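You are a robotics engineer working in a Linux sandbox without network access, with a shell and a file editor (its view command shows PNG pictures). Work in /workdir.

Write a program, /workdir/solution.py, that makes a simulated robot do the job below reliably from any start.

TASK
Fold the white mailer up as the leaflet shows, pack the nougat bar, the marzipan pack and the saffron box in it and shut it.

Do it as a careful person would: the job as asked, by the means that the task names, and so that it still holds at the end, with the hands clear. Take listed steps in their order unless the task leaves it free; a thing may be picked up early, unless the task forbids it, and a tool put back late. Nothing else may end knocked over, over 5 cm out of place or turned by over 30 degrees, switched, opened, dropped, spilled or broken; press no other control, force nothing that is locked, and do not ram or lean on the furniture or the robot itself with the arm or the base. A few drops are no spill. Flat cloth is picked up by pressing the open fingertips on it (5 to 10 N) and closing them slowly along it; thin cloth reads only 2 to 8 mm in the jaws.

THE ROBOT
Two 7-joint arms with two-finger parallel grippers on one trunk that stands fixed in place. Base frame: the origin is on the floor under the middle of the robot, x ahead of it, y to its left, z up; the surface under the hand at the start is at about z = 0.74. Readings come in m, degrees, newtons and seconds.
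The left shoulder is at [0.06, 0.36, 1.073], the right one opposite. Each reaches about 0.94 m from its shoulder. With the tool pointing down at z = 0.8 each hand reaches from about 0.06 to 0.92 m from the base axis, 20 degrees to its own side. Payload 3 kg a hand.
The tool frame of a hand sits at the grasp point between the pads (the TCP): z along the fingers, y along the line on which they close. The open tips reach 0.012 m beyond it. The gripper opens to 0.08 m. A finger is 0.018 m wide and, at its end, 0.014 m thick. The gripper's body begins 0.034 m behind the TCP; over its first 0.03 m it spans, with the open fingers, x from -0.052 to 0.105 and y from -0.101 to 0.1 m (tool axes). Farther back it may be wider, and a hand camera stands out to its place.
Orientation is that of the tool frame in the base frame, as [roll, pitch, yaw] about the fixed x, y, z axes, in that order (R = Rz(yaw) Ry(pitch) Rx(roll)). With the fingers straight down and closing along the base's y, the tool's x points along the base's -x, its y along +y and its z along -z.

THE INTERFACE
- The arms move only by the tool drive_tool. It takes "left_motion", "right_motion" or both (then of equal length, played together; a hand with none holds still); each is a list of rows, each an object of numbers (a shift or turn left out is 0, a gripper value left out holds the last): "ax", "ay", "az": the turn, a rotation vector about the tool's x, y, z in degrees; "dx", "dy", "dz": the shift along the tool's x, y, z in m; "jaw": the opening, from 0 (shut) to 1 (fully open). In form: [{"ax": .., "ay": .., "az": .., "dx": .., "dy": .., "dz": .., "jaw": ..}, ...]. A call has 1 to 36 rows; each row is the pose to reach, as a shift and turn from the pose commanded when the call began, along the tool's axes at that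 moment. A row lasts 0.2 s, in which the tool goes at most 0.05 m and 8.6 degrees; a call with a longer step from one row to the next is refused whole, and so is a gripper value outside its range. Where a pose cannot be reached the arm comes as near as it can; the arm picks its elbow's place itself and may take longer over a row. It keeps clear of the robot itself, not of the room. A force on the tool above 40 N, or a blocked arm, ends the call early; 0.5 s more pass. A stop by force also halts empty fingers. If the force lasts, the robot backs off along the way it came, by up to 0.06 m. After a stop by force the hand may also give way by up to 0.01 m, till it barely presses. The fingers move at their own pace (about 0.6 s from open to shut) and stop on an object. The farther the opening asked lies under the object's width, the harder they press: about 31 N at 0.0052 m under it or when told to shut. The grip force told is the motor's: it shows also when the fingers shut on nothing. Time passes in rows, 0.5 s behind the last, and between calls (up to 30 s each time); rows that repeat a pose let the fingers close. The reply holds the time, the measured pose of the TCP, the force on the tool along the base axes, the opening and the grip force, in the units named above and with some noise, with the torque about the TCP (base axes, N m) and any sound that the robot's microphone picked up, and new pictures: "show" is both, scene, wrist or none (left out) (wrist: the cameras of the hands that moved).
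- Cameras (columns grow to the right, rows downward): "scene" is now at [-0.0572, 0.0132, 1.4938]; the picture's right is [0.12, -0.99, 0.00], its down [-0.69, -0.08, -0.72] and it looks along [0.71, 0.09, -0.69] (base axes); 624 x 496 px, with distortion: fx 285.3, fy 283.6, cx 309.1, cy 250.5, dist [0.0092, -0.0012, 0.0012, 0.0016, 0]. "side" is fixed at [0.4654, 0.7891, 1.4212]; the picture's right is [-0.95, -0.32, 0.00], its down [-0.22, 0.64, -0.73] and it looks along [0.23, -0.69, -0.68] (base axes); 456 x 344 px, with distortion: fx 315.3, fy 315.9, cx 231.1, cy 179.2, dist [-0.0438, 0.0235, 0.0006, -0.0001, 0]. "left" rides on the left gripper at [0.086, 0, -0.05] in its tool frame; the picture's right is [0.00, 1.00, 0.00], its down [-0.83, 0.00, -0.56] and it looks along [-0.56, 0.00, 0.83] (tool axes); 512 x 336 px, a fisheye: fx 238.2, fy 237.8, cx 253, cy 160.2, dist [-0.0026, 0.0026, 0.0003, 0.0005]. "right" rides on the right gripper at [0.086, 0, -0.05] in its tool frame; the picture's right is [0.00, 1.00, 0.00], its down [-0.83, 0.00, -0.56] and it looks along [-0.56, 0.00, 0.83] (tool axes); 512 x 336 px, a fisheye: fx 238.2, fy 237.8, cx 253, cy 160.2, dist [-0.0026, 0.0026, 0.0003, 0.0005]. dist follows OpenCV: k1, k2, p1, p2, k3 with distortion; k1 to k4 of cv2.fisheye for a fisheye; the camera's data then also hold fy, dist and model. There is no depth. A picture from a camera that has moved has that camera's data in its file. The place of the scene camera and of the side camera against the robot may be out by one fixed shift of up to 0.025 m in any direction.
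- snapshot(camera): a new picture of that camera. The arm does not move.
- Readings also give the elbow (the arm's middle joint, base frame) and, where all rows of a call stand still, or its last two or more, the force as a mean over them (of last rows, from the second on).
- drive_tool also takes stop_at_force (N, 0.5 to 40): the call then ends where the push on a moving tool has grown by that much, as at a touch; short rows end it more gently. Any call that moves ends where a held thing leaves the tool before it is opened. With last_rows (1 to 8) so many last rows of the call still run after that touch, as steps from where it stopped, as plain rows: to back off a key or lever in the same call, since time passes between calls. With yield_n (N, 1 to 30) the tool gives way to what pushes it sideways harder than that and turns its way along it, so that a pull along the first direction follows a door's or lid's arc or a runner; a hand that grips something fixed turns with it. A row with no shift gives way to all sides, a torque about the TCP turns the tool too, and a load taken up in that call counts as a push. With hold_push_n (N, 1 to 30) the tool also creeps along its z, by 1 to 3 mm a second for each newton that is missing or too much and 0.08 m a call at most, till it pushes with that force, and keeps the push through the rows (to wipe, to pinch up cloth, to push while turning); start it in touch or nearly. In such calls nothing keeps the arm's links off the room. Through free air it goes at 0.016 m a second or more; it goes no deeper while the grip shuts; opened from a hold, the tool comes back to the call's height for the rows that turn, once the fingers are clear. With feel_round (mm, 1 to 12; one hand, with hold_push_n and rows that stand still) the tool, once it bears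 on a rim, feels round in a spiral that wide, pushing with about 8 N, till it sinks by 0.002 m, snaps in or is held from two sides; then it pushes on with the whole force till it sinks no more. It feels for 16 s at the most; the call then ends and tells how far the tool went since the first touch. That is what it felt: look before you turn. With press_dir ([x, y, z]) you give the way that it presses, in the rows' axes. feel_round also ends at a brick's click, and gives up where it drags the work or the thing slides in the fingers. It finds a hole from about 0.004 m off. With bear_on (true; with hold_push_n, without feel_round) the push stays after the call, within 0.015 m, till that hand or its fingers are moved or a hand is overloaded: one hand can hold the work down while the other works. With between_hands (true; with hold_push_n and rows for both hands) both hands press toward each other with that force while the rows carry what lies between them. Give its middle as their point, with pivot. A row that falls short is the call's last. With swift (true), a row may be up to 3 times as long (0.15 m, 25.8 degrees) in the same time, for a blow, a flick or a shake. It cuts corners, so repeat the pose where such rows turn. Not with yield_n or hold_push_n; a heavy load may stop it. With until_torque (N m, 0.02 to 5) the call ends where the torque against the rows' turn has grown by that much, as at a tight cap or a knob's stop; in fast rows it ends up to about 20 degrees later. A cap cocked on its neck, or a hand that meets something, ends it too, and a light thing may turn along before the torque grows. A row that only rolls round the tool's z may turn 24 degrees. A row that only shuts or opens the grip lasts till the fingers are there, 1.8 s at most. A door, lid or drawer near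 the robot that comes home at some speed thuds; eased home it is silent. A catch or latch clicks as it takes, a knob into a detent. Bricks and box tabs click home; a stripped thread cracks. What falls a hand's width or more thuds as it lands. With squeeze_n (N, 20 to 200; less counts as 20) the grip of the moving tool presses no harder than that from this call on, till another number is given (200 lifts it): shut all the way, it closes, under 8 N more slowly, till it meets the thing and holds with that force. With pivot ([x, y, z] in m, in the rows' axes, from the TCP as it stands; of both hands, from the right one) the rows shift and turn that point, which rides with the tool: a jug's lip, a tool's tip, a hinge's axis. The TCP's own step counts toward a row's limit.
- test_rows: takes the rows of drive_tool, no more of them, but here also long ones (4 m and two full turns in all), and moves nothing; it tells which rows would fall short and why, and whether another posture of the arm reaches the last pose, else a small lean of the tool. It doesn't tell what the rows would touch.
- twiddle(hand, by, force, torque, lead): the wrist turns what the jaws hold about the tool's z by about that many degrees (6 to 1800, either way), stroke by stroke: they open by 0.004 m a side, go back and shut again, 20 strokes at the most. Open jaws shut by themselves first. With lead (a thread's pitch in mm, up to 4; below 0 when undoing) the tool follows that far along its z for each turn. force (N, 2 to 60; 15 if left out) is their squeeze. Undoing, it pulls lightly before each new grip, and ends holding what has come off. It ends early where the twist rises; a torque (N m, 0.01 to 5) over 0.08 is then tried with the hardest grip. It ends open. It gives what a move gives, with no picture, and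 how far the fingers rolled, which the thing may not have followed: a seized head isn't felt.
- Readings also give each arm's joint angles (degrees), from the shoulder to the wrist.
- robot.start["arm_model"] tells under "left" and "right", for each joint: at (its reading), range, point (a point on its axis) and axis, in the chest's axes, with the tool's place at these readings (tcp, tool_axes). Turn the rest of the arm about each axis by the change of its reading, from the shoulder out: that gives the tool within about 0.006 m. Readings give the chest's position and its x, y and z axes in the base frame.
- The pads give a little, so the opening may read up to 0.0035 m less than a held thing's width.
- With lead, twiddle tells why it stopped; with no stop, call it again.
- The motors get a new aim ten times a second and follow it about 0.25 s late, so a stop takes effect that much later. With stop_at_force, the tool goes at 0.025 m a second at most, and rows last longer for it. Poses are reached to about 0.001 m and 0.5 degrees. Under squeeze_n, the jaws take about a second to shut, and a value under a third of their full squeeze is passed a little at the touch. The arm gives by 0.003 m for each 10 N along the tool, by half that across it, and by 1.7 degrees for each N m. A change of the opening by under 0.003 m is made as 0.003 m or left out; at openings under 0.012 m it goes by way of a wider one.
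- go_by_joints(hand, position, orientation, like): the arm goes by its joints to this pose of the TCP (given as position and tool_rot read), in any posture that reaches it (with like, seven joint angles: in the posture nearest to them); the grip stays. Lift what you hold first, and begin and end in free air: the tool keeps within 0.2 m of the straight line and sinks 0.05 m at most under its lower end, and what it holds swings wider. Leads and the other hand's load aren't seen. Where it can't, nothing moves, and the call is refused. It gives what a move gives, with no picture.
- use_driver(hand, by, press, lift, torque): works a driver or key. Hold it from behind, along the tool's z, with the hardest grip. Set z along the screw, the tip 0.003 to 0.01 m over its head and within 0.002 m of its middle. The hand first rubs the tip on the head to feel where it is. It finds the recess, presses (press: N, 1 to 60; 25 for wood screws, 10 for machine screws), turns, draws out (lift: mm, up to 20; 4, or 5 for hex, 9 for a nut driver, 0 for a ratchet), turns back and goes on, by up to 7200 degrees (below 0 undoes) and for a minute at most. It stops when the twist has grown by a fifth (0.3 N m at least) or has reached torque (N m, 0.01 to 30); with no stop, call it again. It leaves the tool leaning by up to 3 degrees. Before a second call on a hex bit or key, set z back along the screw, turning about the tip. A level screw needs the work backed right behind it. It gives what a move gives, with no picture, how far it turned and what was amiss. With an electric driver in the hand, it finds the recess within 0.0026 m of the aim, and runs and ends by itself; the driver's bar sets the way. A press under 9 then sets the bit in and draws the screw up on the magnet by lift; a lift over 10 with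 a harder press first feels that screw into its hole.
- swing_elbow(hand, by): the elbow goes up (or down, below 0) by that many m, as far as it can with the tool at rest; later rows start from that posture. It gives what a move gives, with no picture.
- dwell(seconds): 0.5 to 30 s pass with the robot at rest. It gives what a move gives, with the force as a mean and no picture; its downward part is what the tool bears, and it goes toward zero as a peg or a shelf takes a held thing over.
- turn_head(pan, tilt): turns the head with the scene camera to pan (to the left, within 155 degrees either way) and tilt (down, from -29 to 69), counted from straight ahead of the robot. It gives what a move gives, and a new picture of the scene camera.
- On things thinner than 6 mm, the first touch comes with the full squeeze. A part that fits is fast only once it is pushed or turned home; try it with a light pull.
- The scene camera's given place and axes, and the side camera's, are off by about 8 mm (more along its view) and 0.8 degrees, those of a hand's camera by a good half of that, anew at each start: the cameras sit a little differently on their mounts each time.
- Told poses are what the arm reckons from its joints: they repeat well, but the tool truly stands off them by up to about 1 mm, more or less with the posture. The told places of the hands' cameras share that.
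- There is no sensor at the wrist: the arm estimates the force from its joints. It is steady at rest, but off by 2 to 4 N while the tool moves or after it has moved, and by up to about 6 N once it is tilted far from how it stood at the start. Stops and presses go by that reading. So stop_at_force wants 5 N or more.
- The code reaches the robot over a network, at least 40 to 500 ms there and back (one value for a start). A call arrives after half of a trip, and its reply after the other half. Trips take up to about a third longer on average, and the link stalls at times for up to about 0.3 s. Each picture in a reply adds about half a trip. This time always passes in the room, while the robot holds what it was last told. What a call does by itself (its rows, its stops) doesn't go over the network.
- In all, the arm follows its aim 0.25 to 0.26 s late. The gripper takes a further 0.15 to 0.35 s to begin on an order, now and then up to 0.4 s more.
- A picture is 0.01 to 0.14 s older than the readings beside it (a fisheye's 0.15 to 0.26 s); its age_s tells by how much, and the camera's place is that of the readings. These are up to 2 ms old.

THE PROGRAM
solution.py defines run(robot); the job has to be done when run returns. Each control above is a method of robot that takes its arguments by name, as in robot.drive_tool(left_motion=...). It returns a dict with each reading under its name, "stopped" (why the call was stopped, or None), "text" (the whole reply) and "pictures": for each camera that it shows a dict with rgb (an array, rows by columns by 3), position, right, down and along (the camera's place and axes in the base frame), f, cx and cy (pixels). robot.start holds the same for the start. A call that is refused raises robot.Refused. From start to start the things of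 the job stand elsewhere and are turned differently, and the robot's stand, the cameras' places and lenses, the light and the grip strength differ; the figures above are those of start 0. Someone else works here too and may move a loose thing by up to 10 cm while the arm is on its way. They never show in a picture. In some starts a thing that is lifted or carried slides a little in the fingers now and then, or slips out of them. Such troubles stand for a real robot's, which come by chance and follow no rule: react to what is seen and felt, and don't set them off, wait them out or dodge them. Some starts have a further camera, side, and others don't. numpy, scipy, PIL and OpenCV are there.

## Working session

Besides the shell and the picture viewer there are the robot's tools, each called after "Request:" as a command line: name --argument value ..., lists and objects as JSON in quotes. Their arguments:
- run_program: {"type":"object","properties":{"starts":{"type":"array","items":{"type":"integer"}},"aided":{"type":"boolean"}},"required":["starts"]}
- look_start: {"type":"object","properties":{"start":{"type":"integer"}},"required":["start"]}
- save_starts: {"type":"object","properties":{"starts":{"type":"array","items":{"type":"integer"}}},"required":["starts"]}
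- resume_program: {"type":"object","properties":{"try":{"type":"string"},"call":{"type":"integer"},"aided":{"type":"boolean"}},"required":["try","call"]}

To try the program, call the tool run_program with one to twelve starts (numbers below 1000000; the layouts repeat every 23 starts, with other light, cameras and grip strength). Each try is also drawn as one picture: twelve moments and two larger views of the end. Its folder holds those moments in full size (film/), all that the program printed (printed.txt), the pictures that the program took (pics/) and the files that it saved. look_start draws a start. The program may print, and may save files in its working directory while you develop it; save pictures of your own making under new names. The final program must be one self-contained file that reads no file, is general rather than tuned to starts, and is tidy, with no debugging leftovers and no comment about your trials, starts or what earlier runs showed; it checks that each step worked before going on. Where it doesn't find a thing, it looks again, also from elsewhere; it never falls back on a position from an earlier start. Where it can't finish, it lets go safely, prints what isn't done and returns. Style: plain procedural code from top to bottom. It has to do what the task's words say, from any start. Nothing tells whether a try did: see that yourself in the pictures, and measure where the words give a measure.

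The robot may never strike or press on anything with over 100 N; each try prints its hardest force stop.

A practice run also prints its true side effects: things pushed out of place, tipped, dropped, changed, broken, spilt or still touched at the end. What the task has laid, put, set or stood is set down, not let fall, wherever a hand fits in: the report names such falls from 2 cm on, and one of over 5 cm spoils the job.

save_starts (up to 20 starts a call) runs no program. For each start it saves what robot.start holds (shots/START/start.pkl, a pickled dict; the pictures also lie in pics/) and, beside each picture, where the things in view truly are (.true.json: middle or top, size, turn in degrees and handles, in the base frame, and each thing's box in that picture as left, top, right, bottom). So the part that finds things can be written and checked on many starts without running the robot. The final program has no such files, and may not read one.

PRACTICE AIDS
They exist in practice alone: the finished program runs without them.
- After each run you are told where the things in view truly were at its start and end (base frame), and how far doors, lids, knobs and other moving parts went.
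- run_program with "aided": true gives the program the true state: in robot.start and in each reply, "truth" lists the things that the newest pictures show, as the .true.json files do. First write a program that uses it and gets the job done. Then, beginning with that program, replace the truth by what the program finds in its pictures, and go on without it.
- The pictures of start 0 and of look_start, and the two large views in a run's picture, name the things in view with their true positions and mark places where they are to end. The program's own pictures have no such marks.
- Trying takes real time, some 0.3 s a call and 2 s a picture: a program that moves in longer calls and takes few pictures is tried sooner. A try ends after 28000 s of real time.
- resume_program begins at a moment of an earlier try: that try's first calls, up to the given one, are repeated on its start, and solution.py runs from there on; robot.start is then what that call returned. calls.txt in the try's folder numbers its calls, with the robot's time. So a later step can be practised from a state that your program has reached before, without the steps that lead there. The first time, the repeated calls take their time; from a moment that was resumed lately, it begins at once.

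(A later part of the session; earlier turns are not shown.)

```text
truly, at the start (base frame, m): white mailer middle [0.636, 0.171, 0.741], turned -25.0 degrees; nougat bar middle [0.652, -0.266, 0.754], turned -105.0 degrees; white mailer inside top [0.638, 0.175, 0.743], turned -25.0 degrees; marzipan pack middle [0.57, -0.244, 0.755], turned -105.0 degrees; saffron box middle [0.488, -0.222, 0.754], turned -105.0 degrees; white mailer back wall middle [0.674, 0.253, 0.741], turned to -0.0 degrees (shut 90.0, open 0.0); white mailer front wall middle [0.598, 0.09, 0.741], turned to 0.0 degrees (shut 90.0, open 0.0); goods tray middle [0.57, -0.244, 0.746], turned -105.0 degrees; white mailer right outer wall middle [0.756, 0.116, 0.741], turned to -0.0 degrees (shut 90.0, open 0.0); white mailer right back ear middle [0.782, 0.201, 0.741], turned to 0.0 degrees (shut 90.0, open 0.0); white mailer right front ear middle [0.708, 0.04, 0.741], turned to -0.0 degrees (shut 90.0, open 0.0); white mailer left outer wall middle [0.516, 0.227, 0.741], turned to -0.0 degrees (shut 90.0, open 0.0); white mailer right wall top middle [0.789, 0.1, 0.741], turned to 0.0 degrees (shut 90.0, open 0.0); white mailer left back ear middle [0.564, 0.302, 0.741], turned to 0.0 degrees (shut 90.0, open 0.0); white mailer left front ear middle [0.49, 0.141, 0.741], turned to -0.0 degrees (shut 90.0, open 0.0); white mailer lid middle [0.711, 0.333, 0.741], turned to -0.0 degrees (shut 90.0, open 0.0)
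truly, at the end (base frame, m): white mailer middle [0.567, 0.099, 0.741], turned -92.0 degrees; nougat bar middle [0.574, 0.097, 0.769], turned -91.0 degrees; white mailer inside top [0.571, 0.099, 0.743], turned -92.0 degrees; marzipan pack middle [0.572, 0.133, 0.752], turned 178.0 degrees; saffron box middle [0.56, 0.061, 0.751], turned 180.0 degrees; white mailer right wall top middle [0.564, 0.004, 0.808], turned to 92.1 degrees (shut 90.0, open 0.0); white mailer lid middle [0.568, 0.099, 0.807], turned to 90.9 degrees (shut 90.0, open 0.0); white mailer right lid wing middle [0.566, 0.011, 0.782], turned to 89.1 degrees (shut 90.0, open 0.0); white mailer right inner wall middle [0.564, 0.007, 0.775], turned to 87.3 degrees (shut 90.0, open 0.0); white mailer right outer wall middle [0.564, 0.0, 0.775], turned to 89.6 degrees (shut 90.0, open 0.0); white mailer right front ear middle [0.533, 0.005, 0.774], turned to 89.5 degrees (shut 90.0, open 0.0); white mailer right back ear middle [0.595, 0.003, 0.773], turned to 89.5 degrees (shut 90.0, open 0.0); white mailer tuck flap middle [0.513, 0.1, 0.775], turned to 88.8 degrees (shut 90.0, open 0.0); white mailer front wall middle [0.51, 0.1, 0.775], turned to 89.3 degrees (shut 90.0, open 0.0); white mailer back wall middle [0.623, 0.097, 0.775], turned to 91.0 degrees (shut 90.0, open 0.0); white mailer left wall top middle [0.57, 0.194, 0.809], turned to 90.4 degrees (shut 90.0, open 0.0)
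truly, parts that move: white mailer back wall turns from 90 (shut) to 0 (open) degrees: -0 at the start, -0 to 91.8 on the way, 91 at the end; white mailer front wall turns from 90 (shut) to 0 (open) degrees: 0 at the start, 0 to 151.4 on the way, 89.3 at the end; white mailer right outer wall turns from 90 (shut) to 0 (open) degrees: -0 at the start, -0 to 90.4 on the way, 89.6 at the end; white mailer right back ear turns from 90 (shut) to 0 (open) degrees: 0 at the start, 0 to 172 on the way, 89.5 at the end; white mailer right front ear turns from 90 (shut) to 0 (open) degrees: -0 at the start, -34.8 to 171.1 on the way, 89.5 at the end; white mailer left outer wall turns from 90 (shut) to 0 (open) degrees: -0 at the start, -0 to 90.4 on the way, 89.6 at the end; white mailer right wall top turns from 90 (shut) to 0 (open) degrees: 0 at the start, 0 to 98.3 on the way, 92.1 at the end; white mailer left back ear turns from 90 (shut) to 0 (open) degrees: 0 at the start, 0 to 122.9 on the way, 89.5 at the end
The mailer is folded, packed and shut.

start 189: the program ran to its end; ended at 610 s after 270 calls; force stops 0; side effects: none; picture: runs/132_start189/film.png
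truly, at the start (base frame, m): white mailer middle [0.532, 0.056, 0.741], turned -58.0 degrees; nougat bar middle [0.739, -0.361, 0.754], turned -122.0 degrees; white mailer inside top [0.535, 0.058, 0.743], turned -58.0 degrees; marzipan pack middle [0.666, -0.316, 0.755], turned -122.0 degrees; saffron box middle [0.594, -0.271, 0.754], turned -122.0 degrees; white mailer lid middle [0.683, 0.151, 0.741], turned to -0.0 degrees (shut 90.0, open 0.0); white mailer back wall middle [0.608, 0.104, 0.741], turned to -0.0 degrees (shut 90.0, open 0.0); white mailer right lid wing middle [0.742, 0.056, 0.741], turned to 0.0 degrees (shut 90.0, open 0.0); white mailer tuck flap middle [0.754, 0.196, 0.741], turned to -0.0 degrees (shut 90.0, open 0.0); white mailer right back ear middle [0.671, 0.002, 0.741], turned to 0.0 degrees (shut 90.0, open 0.0); white mailer left lid wing middle [0.623, 0.246, 0.741], turned to 0.0 degrees (shut 90.0, open 0.0); white mailer left back ear middle [0.543, 0.205, 0.741], turned to 0.0 degrees (shut 90.0, open 0.0); white mailer right outer wall middle [0.602, -0.056, 0.741], turned to -0.0 degrees (shut 90.0, open 0.0); mailer leaflet middle [0.981, 0.069, 0.873], turned -89.0 degrees; white mailer left outer wall middle [0.461, 0.167, 0.741], turned to -0.0 degrees (shut 90.0, open 0.0); white mailer right wall top middle [0.622, -0.087, 0.741], turned to 0.0 degrees (shut 90.0, open 0.0)
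truly, at the end (base frame, m): white mailer middle [0.6, 0.064, 0.741], turned -92.0 degrees; nougat bar middle [0.604, 0.063, 0.769], turned -91.0 degrees; white mailer inside top [0.603, 0.064, 0.743], turned -92.0 degrees; marzipan pack middle [0.603, 0.097, 0.752], turned 179.0 degrees; saffron box middle [0.59, 0.023, 0.751], turned 179.0 degrees; white mailer right wall top middle [0.597, -0.031, 0.808], turned to 92.0 degrees (shut 90.0, open 0.0); white mailer lid middle [0.6, 0.064, 0.807], turned to 90.6 degrees (shut 90.0, open 0.0); white mailer right lid wing middle [0.598, -0.024, 0.782], turned to 89.1 degrees (shut 90.0, open 0.0); white mailer right inner wall middle [0.597, -0.028, 0.775], turned to 87.3 degrees (shut 90.0, open 0.0); white mailer right outer wall middle [0.597, -0.035, 0.775], turned to 89.6 degrees (shut 90.0, open 0.0); white mailer right front ear middle [0.565, -0.03, 0.774], turned to 89.5 degrees (shut 90.0, open 0.0); white mailer right back ear middle [0.627, -0.032, 0.773], turned to 89.5 degrees (shut 90.0, open 0.0); white mailer tuck flap middle [0.546, 0.065, 0.775], turned to 89.0 degrees (shut 90.0, open 0.0); white mailer front wall middle [0.543, 0.065, 0.775], turned to 89.2 degrees (shut 90.0, open 0.0); white mailer back wall middle [0.655, 0.062, 0.775], turned to 91.1 degrees (shut 90.0, open 0.0); white mailer left wall top middle [0.602, 0.159, 0.808], turned to 90.8 degrees (shut 90.0, open 0.0)
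truly, parts that move: white mailer lid turns from 90 (shut) to 0 (open) degrees: -0 at the start, -87.7 to 90.6 on the way, 90.6 at the end; white mailer back wall turns from 90 (shut) to 0 (open) degrees: -0 at the start, -0 to 91.5 on the way, 91.1 at the end; white mailer right lid wing turns from 90 (shut) to 0 (open) degrees: 0 at the start, 0 to 91.2 on the way, 89.1 at the end; white mailer tuck flap turns from 90 (shut) to 0 (open) degrees: -0 at the start, -0 to 150.7 on the way, 89 at the end; white mailer right back ear turns from 90 (shut) to 0 (open) degrees: 0 at the start, 0 to 172 on the way, 89.5 at the end; white mailer left lid wing turns from 90 (shut) to 0 (open) degrees: 0 at the start, -1.1 to 91.2 on the way, 89.1 at the end; white mailer left back ear turns from 90 (shut) to 0 (open) degrees: 0 at the start, 0 to 121.7 on the way, 89.5 at the end; white mailer right outer wall turns from 90 (shut) to 0 (open) degrees: -0 at the start, -0 to 90.4 on the way, 89.6 at the end
The mailer is folded, packed and shut.

start 190: the program ran to its end; ended at 599 s after 282 calls; force stops 0; side effects: none; picture: runs/132_start190/film.png
truly, at the start (base frame, m): white mailer middle [0.555, 0.249, 0.741], turned -98.0 degrees; nougat bar middle [0.699, -0.276, 0.754], turned -156.0 degrees; white mailer inside top [0.559, 0.249, 0.743], turned -98.0 degrees; marzipan pack middle [0.664, -0.198, 0.755], turned -156.0 degrees; saffron box middle [0.629, -0.12, 0.754], turned -156.0 degrees; white mailer back wall middle [0.644, 0.237, 0.741], turned to -0.0 degrees (shut 90.0, open 0.0); goods tray middle [0.664, -0.198, 0.746], turned -156.0 degrees; white mailer left outer wall middle [0.572, 0.38, 0.741], turned to -0.0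 degrees (shut 90.0, open 0.0); white mailer left back ear middle [0.659, 0.356, 0.741], turned to 0.0 degrees (shut 90.0, open 0.0); white mailer front wall middle [0.466, 0.261, 0.741], turned to 0.0 degrees (shut 90.0, open 0.0); white mailer right inner wall middle [0.528, 0.046, 0.741], turned to 0.0 degrees (shut 90.0, open 0.0); white mailer left wall top middle [0.577, 0.416, 0.741], turned to 0.0 degrees (shut 90.0, open 0.0); white mailer left front ear middle [0.483, 0.38, 0.741], turned to -0.0 degrees (shut 90.0, open 0.0); white mailer lid middle [0.732, 0.226, 0.741], turned to -0.0 degrees (shut 90.0, open 0.0); white mailer right outer wall middle [0.538, 0.118, 0.741], turned to -0.0 degrees (shut 90.0, open 0.0); white mailer right back ear middle [0.627, 0.118, 0.741], turned to 0.0 degrees (shut 90.0, open 0.0)
truly, at the end (base frame, m): white mailer middle [0.59, 0.123, 0.741], turned -90.0 degrees; nougat bar middle [0.595, 0.123, 0.769], turned -90.0 degrees; white mailer inside top [0.594, 0.123, 0.743], turned -90.0 degrees; marzipan pack middle [0.593, 0.158, 0.752], turned 180.0 degrees; saffron box middle [0.582, 0.084, 0.751], turned -179.0 degrees; white mailer left wall top middle [0.589, 0.218, 0.808], turned to 91.0 degrees (shut 90.0, open 0.0); white mailer lid middle [0.59, 0.123, 0.806], turned to 91.2 degrees (shut 90.0, open 0.0); white mailer left lid wing middle [0.591, 0.21, 0.782], turned to 89.1 degrees (shut 90.0, open 0.0); white mailer left inner wall middle [0.589, 0.214, 0.775], turned to 88.4 degrees (shut 90.0, open 0.0); white mailer left outer wall middle [0.589, 0.222, 0.775], turned to 89.6 degrees (shut 90.0, open 0.0); white mailer left front ear middle [0.557, 0.218, 0.774], turned to 89.5 degrees (shut 90.0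, open 0.0); white mailer left back ear middle [0.62, 0.218, 0.773], turned to 89.5 degrees (shut 90.0, open 0.0); white mailer front wall middle [0.533, 0.123, 0.775], turned to 89.3 degrees (shut 90.0, open 0.0); white mailer tuck flap middle [0.536, 0.123, 0.774], turned to 88.4 degrees (shut 90.0, open 0.0); white mailer back wall middle [0.646, 0.123, 0.775], turned to 91.1 degrees (shut 90.0, open 0.0); white mailer right wall top middle [0.59, 0.028, 0.808], turned to 92.2 degrees (shut 90.0, open 0.0)
truly, parts that move: white mailer back wall turns from 90 (shut) to 0 (open) degrees: -0 at the start, -0 to 92 on the way, 91.1 at the end; white mailer left outer wall turns from 90 (shut) to 0 (open) degrees: -0 at the start, -0 to 90.4 on the way, 89.6 at the end; white mailer left back ear turns from 90 (shut) to 0 (open) degrees: 0 at the start, 0 to 120.4 on the way, 89.5 at the end; white mailer front wall turns from 90 (shut) to 0 (open) degrees: 0 at the start, 0 to 152.9 on the way, 89.3 at the end; white mailer right inner wall turns from 90 (shut) to 0 (open) degrees: 0 at the start, 0 to 103.9 on the way, 87.1 at the end; white mailer left wall top turns from 90 (shut) to 0 (open) degrees: 0 at the start, 0 to 97.8 on the way, 91 at the end; white mailer left front ear turns from 90 (shut) to 0 (open) degrees: -0 at the start, -40.9 to 166 on the way, 89.5 at the end; white mailer lid turns from 90 (shut) to 0 (open) degrees: -0 at the start, -89.5 to 91.2 on the way, 91.2 at the end
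The mailer is folded, packed and shut.
```

```bash
cd /workdir; cmp solution.py runs/132_start190/solution.py && echo same; python3 - <<'E'
import glob,os
for d in sorted(glob.glob('/workdir/runs/13[12]_*')):
    fs=sorted(os.path.basename(f) for f in glob.glob(d+'/pics/*.png'))
    n=len(open(d+'/calls.txt').readlines())
    if n<275 and not d.endswith('170'): continue
    s='';p=None
    for f in fs:
        k=int(f[:3])
        if p is None or k-p>1: s+=' %d'%k
        s+=f[4]; p=k
    print(d[-3:],n,s)
E
grep -nEi "truth|debug|open\(|pickle|\.save|imwrite|trial|practice|run [0-9]|start [0-9]|todo" solution.py; grep -n "print(" solution.py; head -20 solution.py
```

```text
same
168 295  0lrss 2lr 6lr 9lr 14rl 45rl 60r 68r 77lr 94lr 106l 110lr 116lr 144rl 151l 159r 166l 173l 201l 205r 207r 215r 217r 223r 226r 232r 234r 243rlr 251r 254r 256r 264rl 272r 274r 276r 284r 286l 292r 294rl 304rl 317rl 329r 340rr
170 264  0lrss 2lr 6lr 10lr 14rl 46rl 60r 68r 77lr 94lr 106l 110lr 116lr 139rl 146l 154r 161l 168l 196l 200r 203r 211rlr 220r 222r 224r 231rl 238r 240r 242r 251rl 258r 261rl 271rl 284rl 295r 307rr
171 285  0lrss 2lr 6lr 9lr 13rl 46rl 60r 68r 77lr 94lr 106l 110lr 116lr 144rl 151l 159r 161r 169l 176l 205l 209r 211r 220rlr 229r 231r 233r 239r 241r 250rl 257r 259r 262r 271rl 279r 281rl 291rl 305rl 316r 328rr
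174 286  0lrss 2lr 6lr 9lr 13rl 44rl 59r 67r 75r 84lr 101lr 113l 117lr 123lr 153rl 160l 168r 175l 182l 216l 220r 222r 231rlr 240r 242r 244r 253rl 261r 263r 265r 275rl 282r 284rl 294rl 307rl 319r 330rr
183 276  0lrss 2lr 6lr 9lr 15rl 48rl 62r 70r 78r 87lr 104lr 116l 120lr 126lr 152rl 159l 167r 174l 181l 209l 213r 215r 224rlr 232r 234r 237r 243rl 251r 253r 255r 264rl 271r 273rl 283rl 297rl 309l 321ll
190 282  0lrss 2lr 6lr 9lr 13rl 46rl 60r 68r 77lr 94lr 106l 110lr 116lr 139rl 146l 154r 161l 168l 196l 200r 202r 211rlr 219r 222r 224r 233rl 241r 243r 245r 257r 259r 267rl 275r 277rl 287rl 301rl 312l 324ll
1732:            print('Stopped: %s. Not done: %s.' % (trouble, ', '.join(words for _, words in STEPS[k:])))
1737:                    print('The %s hand could not be drawn clear: %s.' % (hand, trouble))
1739:    print('The mailer is folded, packed and shut.')
"""Fold the mailer, pack the three goods and shut it. Lengths are in mm, angles in degrees."""
import re
from contextlib import suppress
from itertools import product

import numpy as np
import cv2
from scipy import ndimage
from scipy.spatial.transform import Rotation

TABLE = 740.0
TIP = 12.0
X, Y, Z = np.eye(3)
CELL = 5.0
GRID = np.stack(np.broadcast_arrays(*np.mgrid[150:1150:CELL, -750:900:CELL], TABLE), -1)
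TRAY = (-0.3, -0.21)
S = {}


class Trouble(Exception):
```

```bash
cd /workdir && python3 - <<'E'
from PIL import Image,ImageDraw
rows=[('131_start168',[205,207,215,217,223,226,232,234]),('131_start171',[229,231,233,239,241,250]),('132_start190',[241,243,245,257,259,267])]
L=[(r,n) for r,ns in rows for n in ns]
im=Image.new('RGB',(1536,5*252))
for i,(r,n) in enumerate(L):
    a=Image.open('/workdir/runs/%s/pics/%03d_right.png'%(r,n)).convert('RGB').resize((384,252)); ImageDraw.Draw(a).text((3,3),'%s %d'%(r[-3:],n),fill=(255,255,0))
    im.paste(a,(i%4*384,i//4*252))
im.save('/tmp/a.png')
E
```

```text
(no output)
```

View /tmp/a.png

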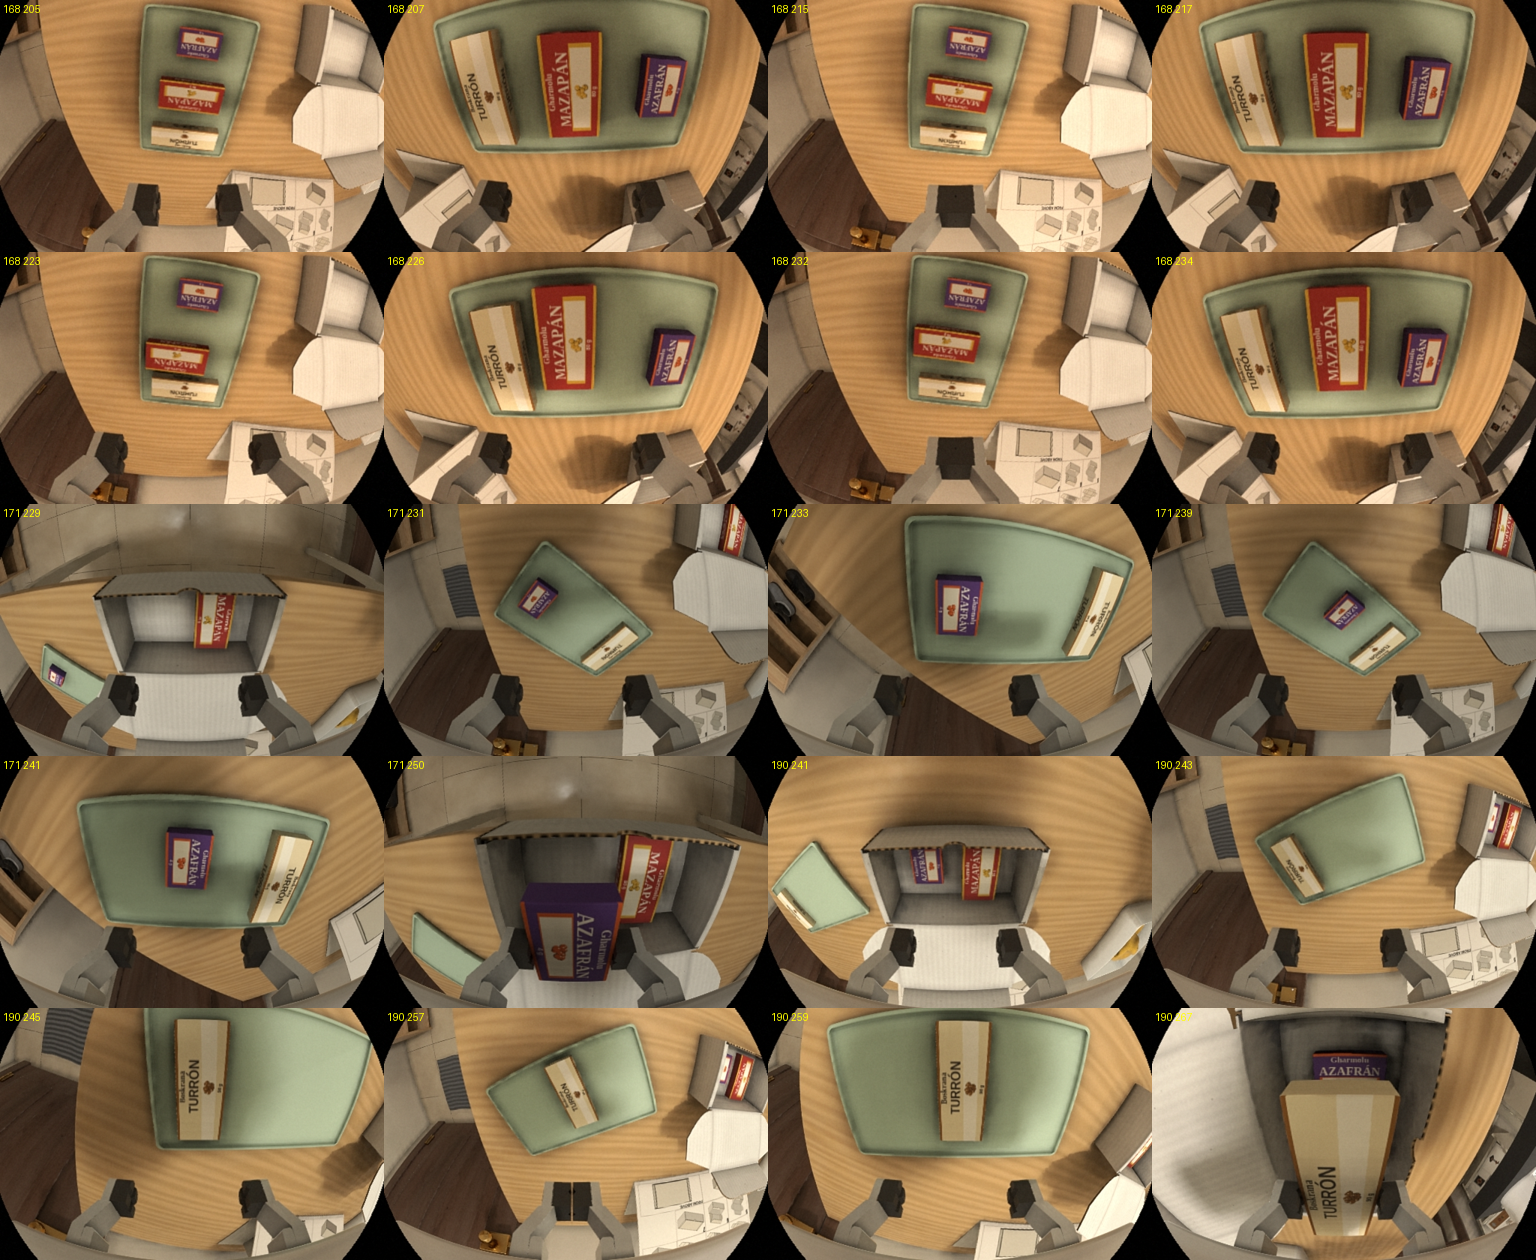

